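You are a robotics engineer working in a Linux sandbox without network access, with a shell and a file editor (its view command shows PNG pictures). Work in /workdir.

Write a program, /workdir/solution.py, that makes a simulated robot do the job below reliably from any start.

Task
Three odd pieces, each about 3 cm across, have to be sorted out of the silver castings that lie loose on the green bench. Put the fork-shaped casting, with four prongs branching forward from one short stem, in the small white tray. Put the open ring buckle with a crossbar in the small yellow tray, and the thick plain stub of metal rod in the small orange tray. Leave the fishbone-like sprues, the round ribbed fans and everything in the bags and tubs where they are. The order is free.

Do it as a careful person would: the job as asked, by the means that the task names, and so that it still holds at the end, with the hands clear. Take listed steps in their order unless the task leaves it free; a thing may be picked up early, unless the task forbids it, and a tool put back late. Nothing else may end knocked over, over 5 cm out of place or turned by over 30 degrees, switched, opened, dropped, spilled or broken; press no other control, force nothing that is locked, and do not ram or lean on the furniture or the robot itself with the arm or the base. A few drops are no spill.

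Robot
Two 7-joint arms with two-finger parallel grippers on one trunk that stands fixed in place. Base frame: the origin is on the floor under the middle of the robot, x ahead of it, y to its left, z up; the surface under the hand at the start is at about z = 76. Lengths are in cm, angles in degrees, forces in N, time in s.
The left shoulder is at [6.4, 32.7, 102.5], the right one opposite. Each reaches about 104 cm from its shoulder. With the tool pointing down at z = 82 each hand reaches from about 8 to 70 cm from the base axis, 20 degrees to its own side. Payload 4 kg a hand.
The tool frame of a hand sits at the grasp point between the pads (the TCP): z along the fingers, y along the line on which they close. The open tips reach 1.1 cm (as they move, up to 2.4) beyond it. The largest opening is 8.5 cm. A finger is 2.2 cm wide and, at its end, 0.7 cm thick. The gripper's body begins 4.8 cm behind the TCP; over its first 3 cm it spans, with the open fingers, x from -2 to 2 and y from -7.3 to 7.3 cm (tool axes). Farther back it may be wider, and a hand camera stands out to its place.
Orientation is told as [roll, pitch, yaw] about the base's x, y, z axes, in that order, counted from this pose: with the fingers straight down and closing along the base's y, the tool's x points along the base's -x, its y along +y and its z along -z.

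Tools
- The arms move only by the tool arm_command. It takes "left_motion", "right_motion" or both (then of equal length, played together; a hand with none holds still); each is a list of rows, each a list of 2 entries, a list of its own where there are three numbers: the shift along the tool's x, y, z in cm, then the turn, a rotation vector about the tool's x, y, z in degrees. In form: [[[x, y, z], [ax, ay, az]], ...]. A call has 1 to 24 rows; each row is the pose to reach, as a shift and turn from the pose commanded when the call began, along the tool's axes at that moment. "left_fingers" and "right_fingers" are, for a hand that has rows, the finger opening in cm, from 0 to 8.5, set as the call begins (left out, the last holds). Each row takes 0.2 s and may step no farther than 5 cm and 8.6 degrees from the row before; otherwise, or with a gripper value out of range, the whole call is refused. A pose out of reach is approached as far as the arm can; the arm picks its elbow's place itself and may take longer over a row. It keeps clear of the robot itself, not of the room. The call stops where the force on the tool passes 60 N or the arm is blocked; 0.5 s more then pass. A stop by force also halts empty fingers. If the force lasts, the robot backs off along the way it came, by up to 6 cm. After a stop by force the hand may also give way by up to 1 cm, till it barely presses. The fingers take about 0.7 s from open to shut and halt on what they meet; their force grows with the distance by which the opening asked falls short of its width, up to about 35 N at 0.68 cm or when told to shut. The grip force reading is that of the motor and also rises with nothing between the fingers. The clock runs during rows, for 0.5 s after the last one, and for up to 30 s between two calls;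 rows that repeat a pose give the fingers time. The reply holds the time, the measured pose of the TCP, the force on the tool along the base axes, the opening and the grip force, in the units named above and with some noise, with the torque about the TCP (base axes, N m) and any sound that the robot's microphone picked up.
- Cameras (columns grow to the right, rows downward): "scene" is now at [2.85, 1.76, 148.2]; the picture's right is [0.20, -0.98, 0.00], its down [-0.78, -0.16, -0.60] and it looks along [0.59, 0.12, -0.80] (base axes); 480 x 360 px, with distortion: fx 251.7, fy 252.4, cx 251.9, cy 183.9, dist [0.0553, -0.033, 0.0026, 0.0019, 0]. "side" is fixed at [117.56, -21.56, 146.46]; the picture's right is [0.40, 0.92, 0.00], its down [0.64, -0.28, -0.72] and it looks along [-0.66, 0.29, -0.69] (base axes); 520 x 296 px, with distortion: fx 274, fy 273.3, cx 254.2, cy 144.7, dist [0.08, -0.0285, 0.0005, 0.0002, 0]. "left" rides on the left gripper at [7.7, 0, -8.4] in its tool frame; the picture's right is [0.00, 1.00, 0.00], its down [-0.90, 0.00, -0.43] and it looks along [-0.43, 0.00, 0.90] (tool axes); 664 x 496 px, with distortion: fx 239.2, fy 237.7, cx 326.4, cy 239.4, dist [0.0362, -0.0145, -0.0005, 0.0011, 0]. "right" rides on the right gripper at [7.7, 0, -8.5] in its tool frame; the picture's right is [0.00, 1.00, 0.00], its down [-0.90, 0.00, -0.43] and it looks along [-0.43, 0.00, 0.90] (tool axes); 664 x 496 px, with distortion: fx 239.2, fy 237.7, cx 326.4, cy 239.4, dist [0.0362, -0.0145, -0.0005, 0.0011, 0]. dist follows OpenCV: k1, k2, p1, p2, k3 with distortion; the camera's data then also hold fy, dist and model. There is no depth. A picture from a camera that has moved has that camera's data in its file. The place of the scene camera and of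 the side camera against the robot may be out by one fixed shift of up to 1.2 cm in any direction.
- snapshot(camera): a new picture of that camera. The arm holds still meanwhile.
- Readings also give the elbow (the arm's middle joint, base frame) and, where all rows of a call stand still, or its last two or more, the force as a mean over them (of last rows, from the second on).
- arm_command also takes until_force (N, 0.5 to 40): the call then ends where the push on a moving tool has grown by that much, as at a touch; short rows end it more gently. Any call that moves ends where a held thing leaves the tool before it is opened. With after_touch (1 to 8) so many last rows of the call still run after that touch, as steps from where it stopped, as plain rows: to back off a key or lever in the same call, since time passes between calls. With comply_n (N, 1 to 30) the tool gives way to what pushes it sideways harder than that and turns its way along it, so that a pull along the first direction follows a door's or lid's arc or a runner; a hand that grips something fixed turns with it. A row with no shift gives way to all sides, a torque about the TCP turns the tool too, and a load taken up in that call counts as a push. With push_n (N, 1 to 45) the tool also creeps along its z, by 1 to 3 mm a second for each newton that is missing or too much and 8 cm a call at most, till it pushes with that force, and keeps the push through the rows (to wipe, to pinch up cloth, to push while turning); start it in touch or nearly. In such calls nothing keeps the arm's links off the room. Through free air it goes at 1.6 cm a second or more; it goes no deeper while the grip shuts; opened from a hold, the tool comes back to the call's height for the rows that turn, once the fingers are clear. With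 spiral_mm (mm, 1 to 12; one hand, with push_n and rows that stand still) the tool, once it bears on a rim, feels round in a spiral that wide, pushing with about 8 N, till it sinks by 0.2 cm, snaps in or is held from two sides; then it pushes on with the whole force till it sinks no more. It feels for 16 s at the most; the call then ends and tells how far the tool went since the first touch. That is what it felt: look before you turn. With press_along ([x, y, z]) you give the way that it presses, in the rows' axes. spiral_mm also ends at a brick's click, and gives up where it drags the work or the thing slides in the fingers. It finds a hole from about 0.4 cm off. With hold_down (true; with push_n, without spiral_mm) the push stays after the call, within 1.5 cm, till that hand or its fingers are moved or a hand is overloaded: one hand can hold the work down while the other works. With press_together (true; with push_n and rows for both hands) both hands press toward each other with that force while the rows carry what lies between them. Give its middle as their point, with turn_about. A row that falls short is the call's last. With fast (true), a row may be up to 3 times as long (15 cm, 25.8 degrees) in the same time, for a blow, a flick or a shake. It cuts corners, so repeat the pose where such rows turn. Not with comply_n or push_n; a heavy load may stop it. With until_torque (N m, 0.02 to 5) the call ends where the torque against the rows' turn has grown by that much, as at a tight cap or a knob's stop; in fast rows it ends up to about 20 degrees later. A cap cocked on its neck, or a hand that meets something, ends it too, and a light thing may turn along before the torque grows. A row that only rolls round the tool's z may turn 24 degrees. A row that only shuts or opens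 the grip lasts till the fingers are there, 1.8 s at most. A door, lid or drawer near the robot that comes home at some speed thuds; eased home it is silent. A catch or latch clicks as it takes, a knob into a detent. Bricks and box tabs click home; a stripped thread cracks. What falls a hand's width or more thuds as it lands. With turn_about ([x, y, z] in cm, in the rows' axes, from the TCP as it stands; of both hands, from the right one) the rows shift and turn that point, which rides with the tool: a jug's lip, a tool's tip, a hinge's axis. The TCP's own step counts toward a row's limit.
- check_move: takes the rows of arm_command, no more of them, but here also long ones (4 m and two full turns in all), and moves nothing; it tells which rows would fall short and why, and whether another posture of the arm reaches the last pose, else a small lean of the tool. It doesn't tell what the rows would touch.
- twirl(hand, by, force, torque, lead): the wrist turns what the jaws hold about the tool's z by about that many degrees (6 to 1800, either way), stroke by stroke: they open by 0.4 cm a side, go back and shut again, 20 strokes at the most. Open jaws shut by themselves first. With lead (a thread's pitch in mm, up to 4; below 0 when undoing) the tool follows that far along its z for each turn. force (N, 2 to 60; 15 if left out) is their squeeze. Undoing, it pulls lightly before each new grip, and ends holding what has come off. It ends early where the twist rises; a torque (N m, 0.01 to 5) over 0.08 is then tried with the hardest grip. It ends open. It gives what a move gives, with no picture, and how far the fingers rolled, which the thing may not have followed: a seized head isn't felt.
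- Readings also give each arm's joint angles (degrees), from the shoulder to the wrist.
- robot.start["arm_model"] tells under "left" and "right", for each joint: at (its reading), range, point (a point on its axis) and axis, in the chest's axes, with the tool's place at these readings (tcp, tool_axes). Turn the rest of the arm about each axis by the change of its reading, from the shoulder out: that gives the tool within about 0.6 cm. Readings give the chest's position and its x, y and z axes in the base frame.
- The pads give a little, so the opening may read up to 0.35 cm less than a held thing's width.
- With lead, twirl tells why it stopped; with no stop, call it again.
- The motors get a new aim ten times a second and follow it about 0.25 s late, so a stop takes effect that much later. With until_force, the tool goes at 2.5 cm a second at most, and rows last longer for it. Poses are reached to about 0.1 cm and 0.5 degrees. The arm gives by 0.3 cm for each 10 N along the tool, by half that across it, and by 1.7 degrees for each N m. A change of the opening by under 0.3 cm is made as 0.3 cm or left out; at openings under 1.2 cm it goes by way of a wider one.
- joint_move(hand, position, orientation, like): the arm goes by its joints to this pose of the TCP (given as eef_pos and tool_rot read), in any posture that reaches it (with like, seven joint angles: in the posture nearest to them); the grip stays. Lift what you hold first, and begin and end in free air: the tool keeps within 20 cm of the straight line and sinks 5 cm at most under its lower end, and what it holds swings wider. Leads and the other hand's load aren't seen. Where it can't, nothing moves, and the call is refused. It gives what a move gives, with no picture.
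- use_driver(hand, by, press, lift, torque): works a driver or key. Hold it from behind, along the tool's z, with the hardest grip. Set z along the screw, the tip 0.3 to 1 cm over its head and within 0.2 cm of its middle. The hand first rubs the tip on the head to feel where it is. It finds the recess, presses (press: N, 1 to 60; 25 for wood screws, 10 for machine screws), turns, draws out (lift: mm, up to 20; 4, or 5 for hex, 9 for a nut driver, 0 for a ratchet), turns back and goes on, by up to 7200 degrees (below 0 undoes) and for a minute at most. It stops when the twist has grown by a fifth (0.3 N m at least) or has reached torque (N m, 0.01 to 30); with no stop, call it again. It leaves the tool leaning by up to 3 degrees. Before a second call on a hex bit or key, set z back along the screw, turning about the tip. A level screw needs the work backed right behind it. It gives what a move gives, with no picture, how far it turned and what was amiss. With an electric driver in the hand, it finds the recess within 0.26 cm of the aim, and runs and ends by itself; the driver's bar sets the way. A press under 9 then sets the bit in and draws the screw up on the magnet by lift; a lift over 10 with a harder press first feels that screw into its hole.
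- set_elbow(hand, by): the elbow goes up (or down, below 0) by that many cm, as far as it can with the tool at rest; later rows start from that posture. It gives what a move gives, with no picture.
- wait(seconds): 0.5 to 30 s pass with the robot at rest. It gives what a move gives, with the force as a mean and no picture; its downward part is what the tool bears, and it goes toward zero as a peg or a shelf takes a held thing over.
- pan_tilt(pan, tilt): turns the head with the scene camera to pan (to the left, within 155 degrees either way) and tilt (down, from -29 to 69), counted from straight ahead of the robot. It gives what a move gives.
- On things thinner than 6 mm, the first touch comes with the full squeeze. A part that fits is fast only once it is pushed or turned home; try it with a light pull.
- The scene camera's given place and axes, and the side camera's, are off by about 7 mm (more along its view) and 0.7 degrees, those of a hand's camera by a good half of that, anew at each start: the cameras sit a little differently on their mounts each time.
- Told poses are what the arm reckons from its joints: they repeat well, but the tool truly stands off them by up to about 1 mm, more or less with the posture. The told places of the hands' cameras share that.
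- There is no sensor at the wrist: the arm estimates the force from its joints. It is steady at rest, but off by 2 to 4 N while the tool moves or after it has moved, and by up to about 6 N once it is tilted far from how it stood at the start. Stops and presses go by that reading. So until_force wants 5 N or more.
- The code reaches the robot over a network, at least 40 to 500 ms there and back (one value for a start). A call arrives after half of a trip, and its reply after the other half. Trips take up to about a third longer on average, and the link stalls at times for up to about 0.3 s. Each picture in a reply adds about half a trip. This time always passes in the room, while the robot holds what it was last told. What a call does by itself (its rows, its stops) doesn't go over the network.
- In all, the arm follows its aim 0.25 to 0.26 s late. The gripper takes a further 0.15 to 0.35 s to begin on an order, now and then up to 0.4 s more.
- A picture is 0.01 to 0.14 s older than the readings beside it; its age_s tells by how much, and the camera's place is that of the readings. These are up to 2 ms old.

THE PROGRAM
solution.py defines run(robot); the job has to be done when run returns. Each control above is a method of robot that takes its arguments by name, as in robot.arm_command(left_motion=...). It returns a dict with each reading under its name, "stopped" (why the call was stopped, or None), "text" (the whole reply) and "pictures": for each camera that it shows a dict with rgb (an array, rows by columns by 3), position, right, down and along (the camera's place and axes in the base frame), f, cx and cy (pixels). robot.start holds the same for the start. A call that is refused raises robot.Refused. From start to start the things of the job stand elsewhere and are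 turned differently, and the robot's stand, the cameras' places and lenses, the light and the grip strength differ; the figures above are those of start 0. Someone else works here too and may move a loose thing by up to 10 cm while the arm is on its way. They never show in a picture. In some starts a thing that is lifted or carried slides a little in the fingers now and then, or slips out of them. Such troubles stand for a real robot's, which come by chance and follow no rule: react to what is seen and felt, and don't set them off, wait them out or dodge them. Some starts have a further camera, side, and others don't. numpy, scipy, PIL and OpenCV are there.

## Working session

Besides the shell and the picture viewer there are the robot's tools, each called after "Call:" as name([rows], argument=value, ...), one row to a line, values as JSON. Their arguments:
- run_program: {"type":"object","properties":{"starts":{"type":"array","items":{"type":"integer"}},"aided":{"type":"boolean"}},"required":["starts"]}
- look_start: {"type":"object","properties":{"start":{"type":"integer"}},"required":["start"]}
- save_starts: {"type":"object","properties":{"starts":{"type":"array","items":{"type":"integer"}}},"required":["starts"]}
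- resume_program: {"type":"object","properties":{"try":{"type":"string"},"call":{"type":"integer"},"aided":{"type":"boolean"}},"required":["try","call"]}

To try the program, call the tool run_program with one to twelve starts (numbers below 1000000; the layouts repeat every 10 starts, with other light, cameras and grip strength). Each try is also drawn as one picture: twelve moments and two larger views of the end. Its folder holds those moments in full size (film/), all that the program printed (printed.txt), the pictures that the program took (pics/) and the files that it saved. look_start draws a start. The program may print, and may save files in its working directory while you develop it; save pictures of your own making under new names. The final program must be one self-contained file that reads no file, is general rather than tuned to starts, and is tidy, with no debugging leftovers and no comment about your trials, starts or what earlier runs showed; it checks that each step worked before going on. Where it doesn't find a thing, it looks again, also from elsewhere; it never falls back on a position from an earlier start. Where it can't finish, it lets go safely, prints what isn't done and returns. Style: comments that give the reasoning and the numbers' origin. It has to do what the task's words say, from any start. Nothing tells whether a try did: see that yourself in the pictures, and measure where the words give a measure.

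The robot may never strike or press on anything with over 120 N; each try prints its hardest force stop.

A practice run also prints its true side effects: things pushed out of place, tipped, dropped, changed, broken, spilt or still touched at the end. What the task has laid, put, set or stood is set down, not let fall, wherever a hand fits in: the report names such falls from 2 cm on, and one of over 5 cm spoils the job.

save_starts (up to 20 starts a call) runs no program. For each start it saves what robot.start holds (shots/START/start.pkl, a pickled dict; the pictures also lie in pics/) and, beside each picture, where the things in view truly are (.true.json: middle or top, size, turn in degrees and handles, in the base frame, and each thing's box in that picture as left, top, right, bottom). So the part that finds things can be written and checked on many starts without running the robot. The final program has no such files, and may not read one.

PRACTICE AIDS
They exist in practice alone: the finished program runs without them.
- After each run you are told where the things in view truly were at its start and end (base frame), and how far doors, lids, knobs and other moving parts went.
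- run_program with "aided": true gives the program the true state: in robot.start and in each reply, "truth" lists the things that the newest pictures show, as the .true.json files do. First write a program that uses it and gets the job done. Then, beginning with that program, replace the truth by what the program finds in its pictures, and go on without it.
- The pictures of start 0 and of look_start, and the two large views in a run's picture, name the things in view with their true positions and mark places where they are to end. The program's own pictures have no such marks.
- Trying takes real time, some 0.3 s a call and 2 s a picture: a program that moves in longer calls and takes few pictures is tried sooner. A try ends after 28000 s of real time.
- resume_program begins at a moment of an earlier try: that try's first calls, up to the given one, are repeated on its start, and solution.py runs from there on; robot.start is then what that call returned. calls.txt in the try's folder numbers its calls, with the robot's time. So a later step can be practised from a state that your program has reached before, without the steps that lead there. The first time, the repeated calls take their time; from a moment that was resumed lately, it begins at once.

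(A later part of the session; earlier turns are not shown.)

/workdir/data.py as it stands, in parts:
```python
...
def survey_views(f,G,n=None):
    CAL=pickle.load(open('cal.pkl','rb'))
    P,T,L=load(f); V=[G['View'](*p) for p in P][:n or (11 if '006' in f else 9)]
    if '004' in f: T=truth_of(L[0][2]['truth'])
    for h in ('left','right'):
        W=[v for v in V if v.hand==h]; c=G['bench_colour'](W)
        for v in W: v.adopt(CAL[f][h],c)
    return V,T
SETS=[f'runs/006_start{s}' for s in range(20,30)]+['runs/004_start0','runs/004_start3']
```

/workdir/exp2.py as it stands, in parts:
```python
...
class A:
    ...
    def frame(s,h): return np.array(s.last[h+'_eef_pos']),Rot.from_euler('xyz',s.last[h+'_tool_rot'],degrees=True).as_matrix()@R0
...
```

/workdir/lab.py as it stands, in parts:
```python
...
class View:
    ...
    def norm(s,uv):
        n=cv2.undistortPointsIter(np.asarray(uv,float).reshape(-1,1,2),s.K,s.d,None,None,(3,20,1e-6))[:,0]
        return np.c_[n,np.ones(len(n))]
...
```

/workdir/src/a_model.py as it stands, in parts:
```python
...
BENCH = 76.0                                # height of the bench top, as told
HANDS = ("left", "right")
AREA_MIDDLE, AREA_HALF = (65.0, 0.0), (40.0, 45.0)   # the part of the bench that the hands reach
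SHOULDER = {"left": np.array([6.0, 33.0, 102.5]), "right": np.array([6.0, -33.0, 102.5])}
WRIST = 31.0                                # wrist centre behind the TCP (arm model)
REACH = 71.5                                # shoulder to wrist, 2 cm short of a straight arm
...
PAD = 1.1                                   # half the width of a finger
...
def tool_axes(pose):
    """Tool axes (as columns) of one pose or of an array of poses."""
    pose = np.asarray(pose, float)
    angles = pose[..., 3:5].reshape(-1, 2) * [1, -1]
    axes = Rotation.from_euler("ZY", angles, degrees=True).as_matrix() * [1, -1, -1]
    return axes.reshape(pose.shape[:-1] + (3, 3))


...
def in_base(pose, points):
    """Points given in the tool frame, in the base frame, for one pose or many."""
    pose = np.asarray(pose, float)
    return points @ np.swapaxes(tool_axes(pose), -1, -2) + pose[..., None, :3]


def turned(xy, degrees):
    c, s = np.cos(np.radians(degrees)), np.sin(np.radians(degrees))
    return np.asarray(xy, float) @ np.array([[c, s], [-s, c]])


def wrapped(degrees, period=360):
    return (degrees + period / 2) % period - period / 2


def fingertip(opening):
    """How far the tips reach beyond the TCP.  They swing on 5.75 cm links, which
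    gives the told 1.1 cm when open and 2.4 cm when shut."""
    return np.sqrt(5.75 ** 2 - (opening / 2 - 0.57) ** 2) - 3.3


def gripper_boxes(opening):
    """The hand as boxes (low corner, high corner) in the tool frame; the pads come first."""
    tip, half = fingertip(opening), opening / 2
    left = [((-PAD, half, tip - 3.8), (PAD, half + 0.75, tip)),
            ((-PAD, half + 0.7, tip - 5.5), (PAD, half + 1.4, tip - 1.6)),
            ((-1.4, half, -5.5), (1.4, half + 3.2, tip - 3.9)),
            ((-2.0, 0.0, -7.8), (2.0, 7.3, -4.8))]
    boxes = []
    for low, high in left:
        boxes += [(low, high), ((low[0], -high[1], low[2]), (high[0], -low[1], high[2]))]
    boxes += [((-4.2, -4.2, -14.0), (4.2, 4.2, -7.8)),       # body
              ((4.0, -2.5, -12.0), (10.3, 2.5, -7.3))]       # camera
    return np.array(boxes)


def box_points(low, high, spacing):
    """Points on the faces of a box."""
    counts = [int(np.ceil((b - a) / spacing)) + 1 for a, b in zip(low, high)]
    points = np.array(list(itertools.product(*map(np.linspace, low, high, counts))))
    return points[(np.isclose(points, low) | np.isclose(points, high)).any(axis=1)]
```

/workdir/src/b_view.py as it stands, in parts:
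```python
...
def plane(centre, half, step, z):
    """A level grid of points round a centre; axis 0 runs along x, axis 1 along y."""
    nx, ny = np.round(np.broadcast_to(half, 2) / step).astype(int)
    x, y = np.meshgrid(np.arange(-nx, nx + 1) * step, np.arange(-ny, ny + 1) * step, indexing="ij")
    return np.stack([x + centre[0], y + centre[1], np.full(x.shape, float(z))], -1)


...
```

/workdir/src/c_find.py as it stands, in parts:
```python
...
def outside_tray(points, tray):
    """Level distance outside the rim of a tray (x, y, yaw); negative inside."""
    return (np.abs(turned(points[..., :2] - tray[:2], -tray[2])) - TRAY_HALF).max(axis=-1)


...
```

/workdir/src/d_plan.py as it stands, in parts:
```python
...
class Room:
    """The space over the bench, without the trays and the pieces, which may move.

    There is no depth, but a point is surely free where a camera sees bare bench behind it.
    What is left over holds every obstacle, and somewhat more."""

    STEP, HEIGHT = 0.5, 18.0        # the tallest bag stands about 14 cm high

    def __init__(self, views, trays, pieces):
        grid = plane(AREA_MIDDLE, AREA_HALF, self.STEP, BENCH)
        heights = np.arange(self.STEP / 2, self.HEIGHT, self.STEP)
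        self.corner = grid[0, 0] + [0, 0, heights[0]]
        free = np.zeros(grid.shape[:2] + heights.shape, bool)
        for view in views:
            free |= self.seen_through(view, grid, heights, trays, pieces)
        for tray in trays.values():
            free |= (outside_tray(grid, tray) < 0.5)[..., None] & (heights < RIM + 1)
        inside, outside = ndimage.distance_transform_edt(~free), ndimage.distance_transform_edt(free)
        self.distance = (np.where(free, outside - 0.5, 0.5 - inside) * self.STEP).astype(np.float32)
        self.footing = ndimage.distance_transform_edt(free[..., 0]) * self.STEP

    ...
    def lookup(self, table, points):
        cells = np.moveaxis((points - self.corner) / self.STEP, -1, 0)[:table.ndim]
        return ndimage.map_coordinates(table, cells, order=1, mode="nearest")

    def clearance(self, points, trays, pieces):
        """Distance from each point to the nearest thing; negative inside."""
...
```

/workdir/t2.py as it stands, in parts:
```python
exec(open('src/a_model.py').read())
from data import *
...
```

View /workdir/view/m.png

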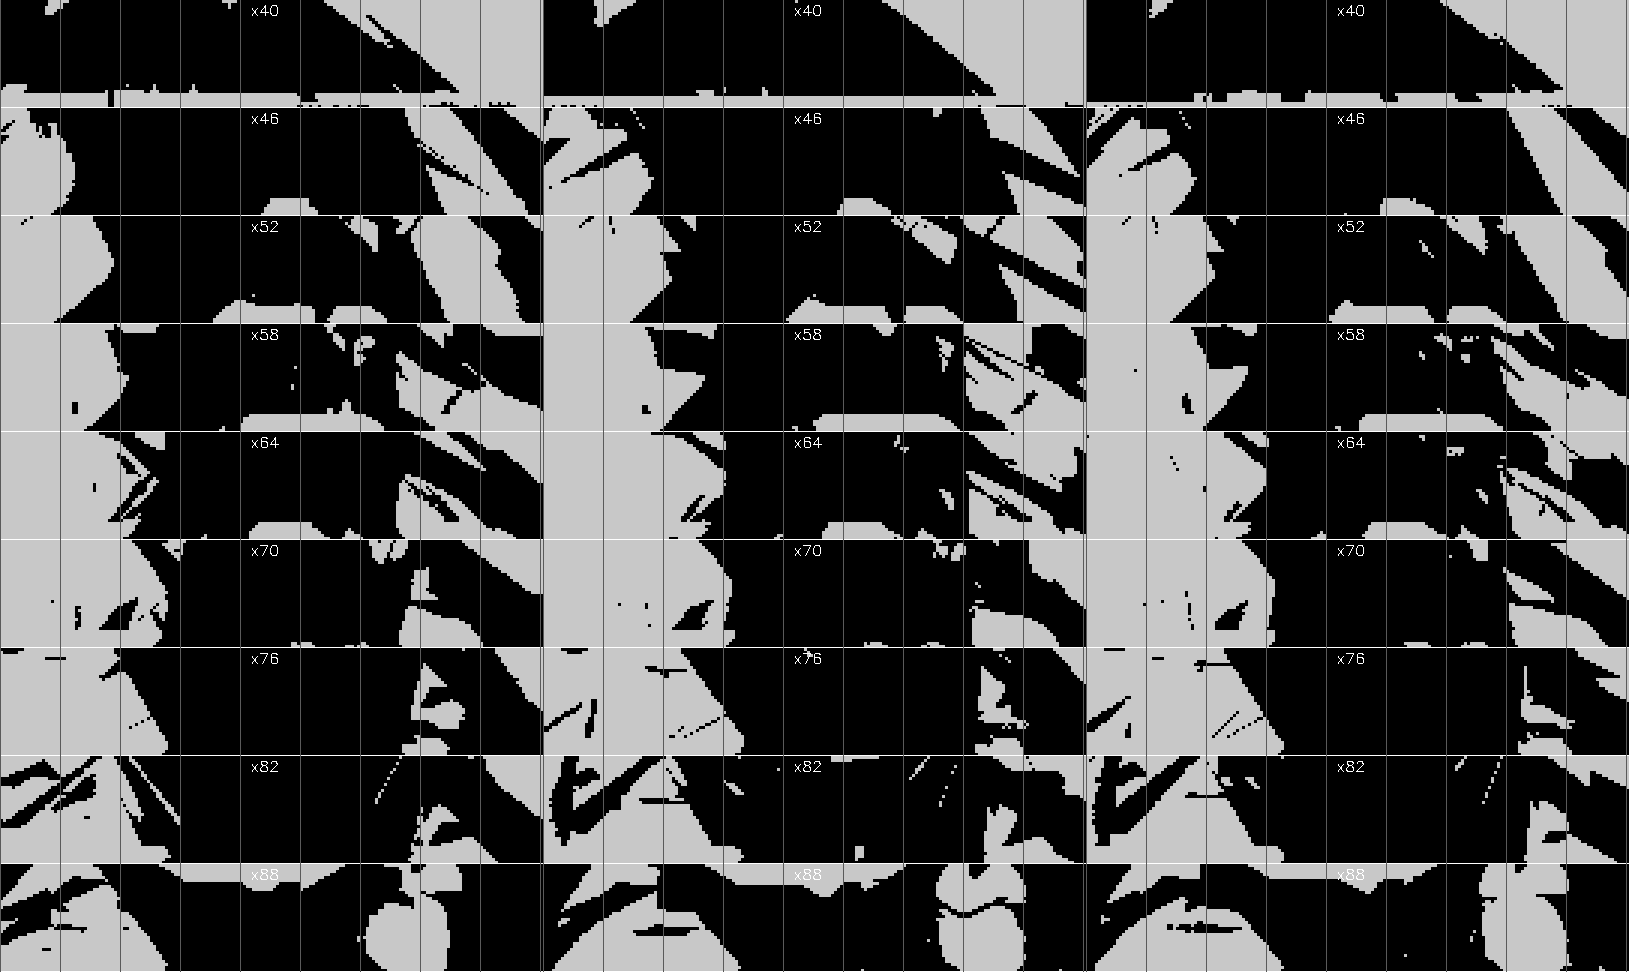

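```bash
cd /workdir && python - <<'E'
s=open('src/d_plan.py').read()
s=s.replace("STEP, HEIGHT = 0.5, 18.0        # the tallest bag stands about 14 cm high","STEP, HEIGHT = 0.5, 15.0        # the tallest bag stands about 14 cm high")
s=s.replace('''        inside, outside =''','''        # Nothing floats: a bag's side overhangs by about 45 degrees at the most.
        for k in range(1, len(heights)):
            free[..., k] |= ndimage.minimum_filter(free[..., k - 1], 3)
        inside, outside =''')
s+='''
# ---------------------------------------------------------------- planning

PLAY = 0.8          # the open fingers clear a piece by half of this on each side
PRESS = 0.25        # a 2 mm wire is caught only if the fingertips bear on the bench
STAND_OFF = 4.7     # lifts the fingertips over the trays' rims, and keeps a fall under 5 cm
TRAVEL = 97.0       # TCP height at which the hand clears the tall bag by 5 cm
SWING = 135         # the heading that the wrist allows, either way from the arm's direction


@functools.lru_cache(None)
def hand_points(opening):
    """Points on the hand, the clearance wished for each, and the cost of each cm that is missing.
    The fingers have to go between things, and near them the Room is exact."""
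    points, wishes = [], []
    for box, (spacing, *wish) in zip(gripper_boxes(opening), [(0.6, 0.7, 6)] * 2 + [(1.1, 0.7, 4)] * 4 + [(2.0, 1.5, 1)] * 4):
        points.append(box_points(*box, spacing))
        wishes += [wish] * len(points[-1])
    return np.concatenate(points), *np.array(wishes).T


def bearing(hand, poses):
    """The direction from the shoulder to the hand."""
    offset = poses[..., :2] - SHOULDER[hand][:2]
    return np.degrees(np.arctan2(offset[..., 1], offset[..., 0]))


def overreach(hand, poses):
    """By how much the wrist would be too far from the shoulder."""
    return np.linalg.norm(poses[..., :3] - WRIST * tool_axes(poses)[..., 2] - SHOULDER[hand], axis=-1) - REACH


def feasible(hand, poses):
    return (overreach(hand, poses) <= 0) & (np.abs(poses[..., 3] - bearing(hand, poses)) <= SWING)


def raised(pose, by):
    return pose + np.array([0, 0, by, 0, 0])


def overhead(hand, pose):
    """The pose lifted to the travel height, and drawn back as far as the arm's length asks."""
    pose = raised(pose, TRAVEL - pose[2])
    while overreach(hand, pose) > 0:
        pose[:2] -= turned((0.5, 0), bearing(hand, pose))
    return pose


def lowest(poses, points):
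    return in_base(poses, points)[..., 2].min(axis=-1)


def tip_edge(opening):
    return np.array([[-PAD, 0, fingertip(opening)], [PAD, 0, fingertip(opening)]])


@dataclass
class Grasp:
    """One hand's way to take a piece."""
    hand: str
    kind: Kind
    grip: Grip
    pose: np.ndarray
    place: np.ndarray

    @property
    def opening(self):
        return self.grip.span + PLAY

    @property
    def load(self):
        """The corners of the held piece and of the fingertips, in the tool frame."""
        half = self.kind.half
        corners = np.array(list(itertools.product((-half[0], half[0]), (-half[1], half[1]), (0, self.kind.top))))
        corners[:, :2] = turned(corners[:, :2], self.place[2]) + self.place[:2]
        corners[:, 2] += lowest(self.pose, tip_edge(self.grip.width))
        return np.r_[(corners - self.pose[:3]) @ tool_axes(self.pose), tip_edge(self.grip.width)]


class Planner:
    """Chooses grasps, set-down poses and ways between them from what is known of the bench."""

    def __init__(self, room, trays, pieces):
        self.room, self.trays, self.pieces = room, trays, pieces

    def tray_of(self, place):
        """The colour of the tray that a place lies in, or None."""
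        return next((colour for colour, tray in self.trays.items() if outside_tray(place, tray) < 0), None)

    def crowding(self, kind, poses, opening):
        """What it costs that the hand comes near other things than the piece, for each pose."""
        points, margin, weight = hand_points(round(opening, 1))
        others = {other: place for other, place in self.pieces.items() if other is not kind}
        gap = self.room.clearance(in_base(poses, points), self.trays, others)
        missing = np.maximum(margin - gap, 0)
        return sum(w * missing[..., weight == w].max(axis=-1) for w in np.unique(weight))

    def grasp(self, hand, kind, grip, heading, pitch):
        """The grasp with that grip and pitch whose heading lies nearest to the one given."""
        place = self.pieces[kind]
        pose = np.r_[0, 0, 0, heading + wrapped(place[2] + grip.turn + 90 - heading, 180), pitch]
        # Pitched pads reach down to the piece only near their lower corner, the nearer the
        # thinner it is.
        from_corner = min(PAD, 0.15 + 0.25 * kind.top / np.tan(np.radians(max(abs(pitch), 1))))
        contact = in_base(pose, np.array([[np.sign(pitch) * (from_corner - PAD), 0, fingertip(grip.width)]]))[0]
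        floor = BENCH + (TRAY_FLOOR if self.tray_of(place) else 0)
        pose[:3] = np.r_[place[:2] + turned((grip.along, 0), place[2]) - contact[:2],
                         floor - PRESS - lowest(pose, tip_edge(grip.span + PLAY))]
        return Grasp(hand, kind, grip, pose, place)

    def grasps(self, hand, kind):
        """For each grip and each of its two headings, the best grasp, as (cost, grasp)."""
        found = []
        for grip, side in itertools.product(kind.grips, (-90, 90)):
            heading = bearing(hand, self.pieces[kind]) + side
            options = [self.grasp(hand, kind, grip, heading, pitch) for pitch in range(-12, 41, 2)]
            options = [option for option in options if feasible(hand, option.pose)]
            if options:
                poses = np.array([option.pose for option in options])
                crowding = np.max([self.crowding(kind, raised(poses, by), grip.span + PLAY) for by in (0, STAND_OFF)], axis=0)
                costs = crowding + grip.cost + grip.per_pitch * np.abs(poses[:, 4])
                found.append((costs.min(), options[costs.argmin()]))
        return found

    def set_down(self, grasp):
        """The best (cost, pose) to set the held piece on its tray's floor, or None."""
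        tray, load = self.trays[grasp.kind.tray], grasp.load
        spots = list(itertools.product((-3, -1.5, 0, 1.5, 3), (-1, 0, 1)))
        turns = list(itertools.product(grasp.pose[3] + np.arange(-180, 181, 12), range(-12, 45, 3)))
        poses = np.zeros((len(spots), len(turns), 5))
        poses[..., 3:] = turns
        middle = in_base(poses[0], load[:8].mean(axis=0, keepdims=True))[:, 0, :2]
        poses[..., :2] = (tray[:2] + turned(spots, tray[2]))[:, None] - middle
        poses[..., 2] = BENCH + TRAY_FLOOR - lowest(poses[0], load)
        # The piece lies flat as long as the pitch stays as it was.
        costs = (0.05 * np.abs(poses[..., 4] - grasp.pose[4]) + 0.004 * np.abs(poses[..., 3] - grasp.pose[3])
                 + 0.25 * np.linalg.norm(spots, axis=1)[:, None])
        costs[~feasible(grasp.hand, poses)] = np.inf
        # For each spot and heading, only the cheapest pitch is checked against the Room.
        costs, poses = costs.reshape(-1, 19), poses.reshape(-1, 19, 5)
        rows = np.flatnonzero(np.isfinite(costs.min(axis=1)))
        if not len(rows):
            return None
        poses, costs = poses[rows, costs[rows].argmin(axis=1)], costs[rows].min(axis=1)
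        costs += self.crowding(grasp.kind, poses, grasp.grip.width + PLAY)
        return costs.min(), poses[costs.argmin()]

    def carry(self, grasp, start, goal):
        """A level way (cost, poses) that keeps the piece low and over bare bench, where it can
        be taken up again if it slips."""
        steps = int(max(np.linalg.norm(goal[:2] - start[:2]) / 1.8, abs(goal[3] - start[3]) / 6, 2)) + 1
        t, load = np.linspace(0, 1, steps + 1), grasp.load
        sideways = turned(goal[:2] - start[:2], 90)
        ways = []
        for bow, wave in itertools.product(np.arange(-0.45, 0.46, 0.075), np.arange(-0.12, 0.13, 0.06)):
            way = start + t[:, None] * (goal - start)
            way[:, :2] += (bow * np.sin(np.pi * t) + wave * np.sin(2 * np.pi * t))[:, None] * sideways
            ways.append(way)
        ways = np.array(ways)
        for _ in range(12):
            ways[..., 2] += BENCH + STAND_OFF - 0.7 - lowest(ways, load)
            ways[:, 1:-1, 4] += 2 * (overreach(grasp.hand, ways[:, 1:-1]) > 0.5)
        piece = in_base(ways, load[:8]).mean(axis=-2)
        # A falling piece bounces some centimetres on.
        risk = np.maximum(1 - self.room.lookup(self.room.footing, piece) / 5, 0)
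        for colour, tray in self.trays.items():
            near = np.clip(1 - outside_tray(piece, tray) / 3, 0, 1)
            risk = risk * (1 - near) if colour == grasp.kind.tray else np.maximum(risk, near)
        stride = np.linalg.norm(np.diff(piece, axis=1), axis=-1)
        costs = (stride * (0.03 + 0.15 * risk[:, 1:])).sum(axis=1)
        crowding = self.crowding(grasp.kind, ways, grasp.grip.width)
        costs += crowding.max(axis=1) + crowding.mean(axis=1) + 100 * (overreach(grasp.hand, ways) > 1.1).any(axis=1)
        return costs.min(), ways[costs.argmin()]
'''
open('src/d_plan.py','w').write(s)
s=open('src/a_model.py').read()
s=s.replace("((-4.2, -4.2, -14.0), (4.2, 4.2, -7.8)),       # body","((-4.2, -4.2, -18.0), (4.2, 4.2, -7.8)),       # body")
open('src/a_model.py','w').write(s)
E
cat > t18.py <<'E'
import time,pickle,sys,os
for f in('a_model','b_view','c_find','d_plan'): exec(open(f'src/{f}.py').read())
from data import *
np.set_printoptions(suppress=True,linewidth=220,precision=1)
K={'stub':STUB,'ring':RING,'fork':FORK}; F=pickle.load(open('found.pkl','rb')); ims=[]
for f in SETS[:10]:
    V,T=survey_views(f,globals()); tr,P=F[f]; PP={K[n]:p for n,p in P.items()}
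    R=Room(V,tr,PP); pl=Planner(R,tr,PP)
    solid=R.distance<0; top=np.where(solid.any(-1),solid.shape[-1]-solid[...,::-1].argmax(-1),0)*.5
    im=cv2.applyColorMap((top/15*255).astype(np.uint8),cv2.COLORMAP_TURBO)//2; im[top==0]=0
    S=4; im=cv2.resize(im,None,fx=S,fy=S,interpolation=cv2.INTER_NEAREST)
    g=cv2.resize(plane(AREA_MIDDLE,AREA_HALF,.5,BENCH),None,fx=S,fy=S)
    px=lambda p:np.round((p[...,1::-1]-R.corner[1::-1])*2*S+S/2).astype(np.int32)
    for t in tr.values(): im[np.abs(outside_tray(g,t))<.1]=255
    print(f)
    for n,k in K.items():
        im[(np.abs(turned(g[...,:2]-P[n][:2],-P[n][2]))<k.half).all(-1)]=200
        t=time.time(); O=[]
        for h in HANDS:
            for c,G in pl.grasps(h,k):
                s=pl.set_down(G)
                if s: O.append((c+s[0],c,G,*s))
        O.sort(key=lambda o:o[0]); t1=time.time()
        tot,c,G,cs,sp=O[0]; cc,way=pl.carry(G,G.pose,sp)
        print(' ',n,f'{t1-t:.1f}s {time.time()-t1:.1f}s',G.hand,'turn',G.grip.turn,G.pose,f'cost {c:.1f} crowd {pl.crowding(k,G.pose,G.opening):.1f} | set',sp,f'{cs:.1f} crowd {pl.crowding(k,sp,G.opening):.1f} | carry {cc:.1f} crowd {pl.crowding(k,way,G.opening).max():.1f}','next',[(o[2].hand[0],o[2].grip.turn,int(o[2].pose[4]),round(float(o[0]),1)) for o in O[1:3]])
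        col={'stub':(0,140,255),'ring':(0,255,255),'fork':(255,255,255)}[n]
        cv2.polylines(im,[px(in_base(way,G.load[:8]).mean(1))],False,col,1)
        for q in (G.pose,sp):
            for b in gripper_boxes(G.opening)[[0,1,6,7,9]]:
                cv2.polylines(im,[cv2.convexHull(px(in_base(q,box_points(*b,9))))],True,col,1)
    ims.append(im[::-1,::-1][60:-20,110:-130])
cv2.imwrite('view/m.png',np.vstack([np.hstack(ims[:3]),np.hstack(ims[3:6])])); cv2.imwrite('view/m2.png',np.vstack([np.hstack(ims[6:8]),np.hstack(ims[8:10])]))
E
time python t18.py
```

```text
runs/006_start20
  stub 0.3s 0.5s left turn 90 [ 75.4  13.7  78.3 -88.    6. ] cost 4.9 crowd 4.7 | set [ 81.6  -8.3  79.  -40.   30. ] 3.1 crowd 1.2 | carry 0.9 crowd 0.1 next [('l', 90, -6, 10.9), ('l', 0, 2, 14.0)]
  ring 0.3s 0.2s left turn 0 [74.6  3.2 78.2 -4.   8. ] cost 0.8 crowd 0.0 | set [81.2  6.6 79.   8.  21. ] 2.9 crowd 1.5 | carry 0.2 crowd 0.0 next [('r', 0, 14, 4.5), ('l', 90, 24, 8.3)]
  fork 0.9s 0.6s left turn 0 [ 72.4  15.4  78.2 -98.   -4. ] cost 7.1 crowd 6.7 | set [  47.6   21.5   78.7 -122.    -3. ] 1.4 crowd 0.9 | carry 6.1 crowd 4.1 next [('l', 0, 4, 10.8), ('r', 0, 36, 13.0)]
runs/006_start21
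  stub 0.4s 0.4s left turn 90 [ 73.6  13.2  78.3 -84.    4. ] cost 0.8 crowd 0.7 | set [ 76.8  -7.7  79.  -24.   21. ] 1.6 crowd 0.2 | carry 0.7 crowd 0.0 next [('l', 90, 2, 5.5), ('l', 0, 4, 7.0)]
  ring 0.5s 0.4s left turn 0 [69.7  5.  78.1 84.   0. ] cost 0.0 crowd 0.0 | set [79.4  6.  78.8  0.  15. ] 3.6 crowd 2.2 | carry 2.3 crowd 1.7 next [('l', 0, 0, 3.6), ('r', 0, 10, 4.0)]
  fork 0.6s 0.7s right turn 90 [70.3 -8.2 78.2 11.   2. ] cost 1.9 crowd 1.1 | set [40.7 20.8 78.7 11.   3. ] 2.8 crowd 2.8 | carry 6.5 crowd 2.9 next [('r', 0, 0, 10.0), ('r', 0, 0, 10.2)]
runs/006_start22
  stub 0.5s 0.2s right turn 90 [ 63.9 -13.3  78.3 109.   -6. ] cost 0.2 crowd 0.0 | set [ 73.9 -17.8  78.8 109.   -6. ] 0.0 crowd 0.0 | carry 0.3 crowd 0.0 next [('r', 90, 6, 0.6), ('r', 0, 2, 1.5)]
  ring 0.6s 0.1s right turn 0 [68.6 -1.5 78.1 24.   2. ] cost 0.9 crowd 0.7 | set [75.7 -4.2 78.8 24.   9. ] 0.4 crowd 0.0 | carry 0.2 crowd 0.0 next [('l', 0, 2, 1.7), ('l', 0, -2, 2.3)]
  fork 0.8s 0.5s left turn 0 [64.4  0.3 78.1 -2.   0. ] cost 0.2 crowd 0.2 | set [ 37.6  11.8  78.6 -26.    0. ] 0.6 crowd 0.2 | carry 4.1 crowd 0.8 next [('r', 0, 0, 0.8), ('r', 90, 0, 1.4)]
runs/006_start23
  stub 0.3s 0.2s right turn 90 [ 70.3   0.4  78.3 -19.    4. ] cost 0.1 crowd 0.0 | set [ 78.4 -13.   78.8  -7.    9. ] 0.3 crowd 0.0 | carry 0.5 crowd 0.0 next [('r', 90, -4, 0.6), ('l', 90, 2, 2.1)]
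  ring 0.4s 0.4s right turn 0 [ 69.5  -4.1  78.1 -81.    0. ] cost 0.0 crowd 0.0 | set [80.1  1.  78.9  3.  24. ] 3.7 crowd 2.2 | carry 100.4 crowd 0.0 next [('r', 0, 0, 3.8), ('l', 0, 8, 4.1)]
  fork 0.5s 0.5s left turn 90 [ 72.5   9.9  78.1 -79.    0. ] cost 0.5 crowd 0.0 | set [  44.2   18.9   78.6 -115.     0. ] 0.8 crowd 0.3 | carry 3.2 crowd 0.5 next [('l', 90, 0, 5.8), ('l', 0, 0, 11.7)]
runs/006_start24
  stub 0.3s 0.5s right turn 90 [ 73.5 -10.8  78.2 -64.    0. ] cost 0.0 crowd 0.0 | set [ 82.1 -18.3  78.9   8.   12. ] 1.3 crowd 0.0 | carry 0.4 crowd 0.0 next [('r', 90, 0, 1.4), ('r', 0, 4, 3.5)]
  ring 0.3s 0.4s right turn 90 [ 74.4 -18.2  78.2 -28.    4. ] cost 2.3 crowd 0.4 | set [83.  -4.1 79.  -4.  24. ] 3.8 crowd 2.2 | carry 0.7 crowd 0.0 next [('l', 90, 28, 7.0), ('r', 0, 0, 7.8)]
  fork 0.7s 0.6s right turn 0 [75.3  3.  78.3 86.  30. ] cost 3.6 crowd 0.6 | set [ 47.4   8.1  78.8 158.   30. ] 2.0 crowd 1.7 | carry 2.1 crowd 0.0 next [('l', 90, 14, 7.9), ('r', 90, 16, 8.1)]
runs/006_start25
  stub 0.6s 0.7s right turn 90 [ 67.3  -3.5  78.3 -92.   10. ] cost 0.4 crowd 0.1 | set [ 78.6 -18.   78.8   4.    9. ] 0.4 crowd 0.0 | carry 0.7 crowd 0.0 next [('r', 90, -4, 1.3), ('r', 0, 0, 2.4)]
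  ring 0.5s 0.3s right turn 0 [ 70.  -12.   78.1  -0.    2. ] cost 0.6 crowd 0.4 | set [ 77.2  -2.4  78.8 -12.   15. ] 0.7 crowd 0.0 | carry 0.4 crowd 0.0 next [('l', 0, 18, 2.3), ('r', 90, 2, 5.4)]
  fork 1.0s 0.6s left turn 0 [ 67.7   5.2  78.2 -97.  -10. ] cost 1.9 crowd 0.9 | set [ 42.4  11.7  78.8 -25.   -9. ] 0.8 crowd 0.0 | carry 4.0 crowd 1.2 next [('r', 0, -10, 2.7), ('l', 0, 0, 5.4)]
runs/006_start26
  stub 0.8s 0.4s right turn 90 [63.1 -1.2 78.2 90.   0. ] cost 0.0 crowd 0.0 | set [ 74.  -13.2  78.6 102.    0. ] 0.0 crowd 0.0 | carry 0.5 crowd 0.0 next [('r', 90, 0, 0.4), ('r', 0, 0, 1.4)]
  ring 0.6s 0.4s right turn 0 [ 68.7  -5.8  78.1 -54.    0. ] cost 1.4 crowd 1.4 | set [73.8  3.4 78.8  6.  12. ] 0.8 crowd 0.0 | carry 0.3 crowd 0.0 next [('r', 0, 0, 2.5), ('l', 0, 6, 4.6)]
  fork 1.0s 0.4s left turn 90 [63.1  5.  78.1 19.   0. ] cost 0.5 crowd 0.0 | set [ 43.6  15.   78.6 -53.    0. ] 0.8 crowd 0.1 | carry 4.3 crowd 1.4 next [('r', 90, 0, 1.3), ('l', 90, 0, 1.7)]
runs/006_start27
  stub 0.6s 0.3s right turn 90 [62.7  0.1 78.2 84.  -2. ] cost 1.0 crowd 0.9 | set [ 73.7 -12.9  78.7  96.   -3. ] 0.1 crowd 0.0 | carry 0.6 crowd 0.0 next [('r', 90, 2, 1.3), ('r', 0, 0, 1.4)]
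  ring 0.5s 0.2s left turn 0 [ 67.3   8.6  78.1 -21.   -2. ] cost 3.6 crowd 3.4 | set [73.4  0.1 78.8 -9.   9. ] 0.9 crowd 0.3 | carry 0.3 crowd 0.0 next [('l', 90, 2, 5.1), ('r', 90, 10, 5.7)]
  fork 0.8s 0.3s left turn 0 [ 63.4  10.1  78.2 -71.    6. ] cost 6.9 crowd 6.3 | set [ 42.8  15.6  78.7 -71.    6. ] 0.4 crowd 0.0 | carry 3.8 crowd 0.9 next [('l', 0, -6, 10.5), ('r', 0, -10, 10.9)]
runs/006_start28
  stub 0.1s 0.3s left turn 0 [79.1  9.3 78.2 -2.  12. ] cost 14.9 crowd 13.2 | set [ 81.1 -13.   78.7  -2.   42. ] 5.6 crowd 3.8 | carry 1.7 crowd 0.8 next [('r', 0, 32, 21.2)]
  ring 0.1s 0.2s right turn 90 [84.4  8.7 78.3 52.  40. ] cost 7.7 crowd 2.2 | set [83.4 -2.1 78.8  4.  39. ] 4.6 crowd 3.9 | carry 1.5 crowd 1.1 next [('l', 0, 24, 20.5)]
  fork 0.5s 0.5s right turn 0 [ 73.4  -2.2  78.2 -19.    8. ] cost 0.8 crowd 0.0 | set [ 47.9  15.1  78.8 -31.    9. ] 0.1 crowd 0.0 | carry 3.1 crowd 0.0 next [('l', 0, 10, 1.1), ('r', 90, 10, 2.3)]
runs/006_start29
  stub 0.2s 0.4s right turn 90 [77.9  6.8 78.4  4.  24. ] cost 3.0 crowd 2.3 | set [ 83.6 -12.8  78.9 -20.   24. ] 1.1 crowd 1.0 | carry 0.9 crowd 0.2 next [('l', 90, 18, 5.5), ('l', 0, 36, 18.2)]
  ring 0.3s 0.3s right turn 0 [ 73.2   0.3  78.3 -13.   10. ] cost 1.0 crowd 0.0 | set [85.3  1.  79.1 -1.  33. ] 3.8 crowd 2.6 | carry 0.4 crowd 0.0 next [('l', 0, 8, 4.9), ('r', 90, 12, 6.7)]
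  fork 0.6s 0.6s left turn 0 [ 76.4   9.3  78.2 -43.    8. ] cost 8.4 crowd 7.6 | set [ 47.   14.2  78.8 -19.    9. ] 0.1 crowd 0.0 | carry 2.9 crowd 0.0 next [('r', 90, 22, 11.8), ('l', 90, 22, 12.9)]
real	1m3.518s
user	1m2.991s
sys	0m1.013s
```

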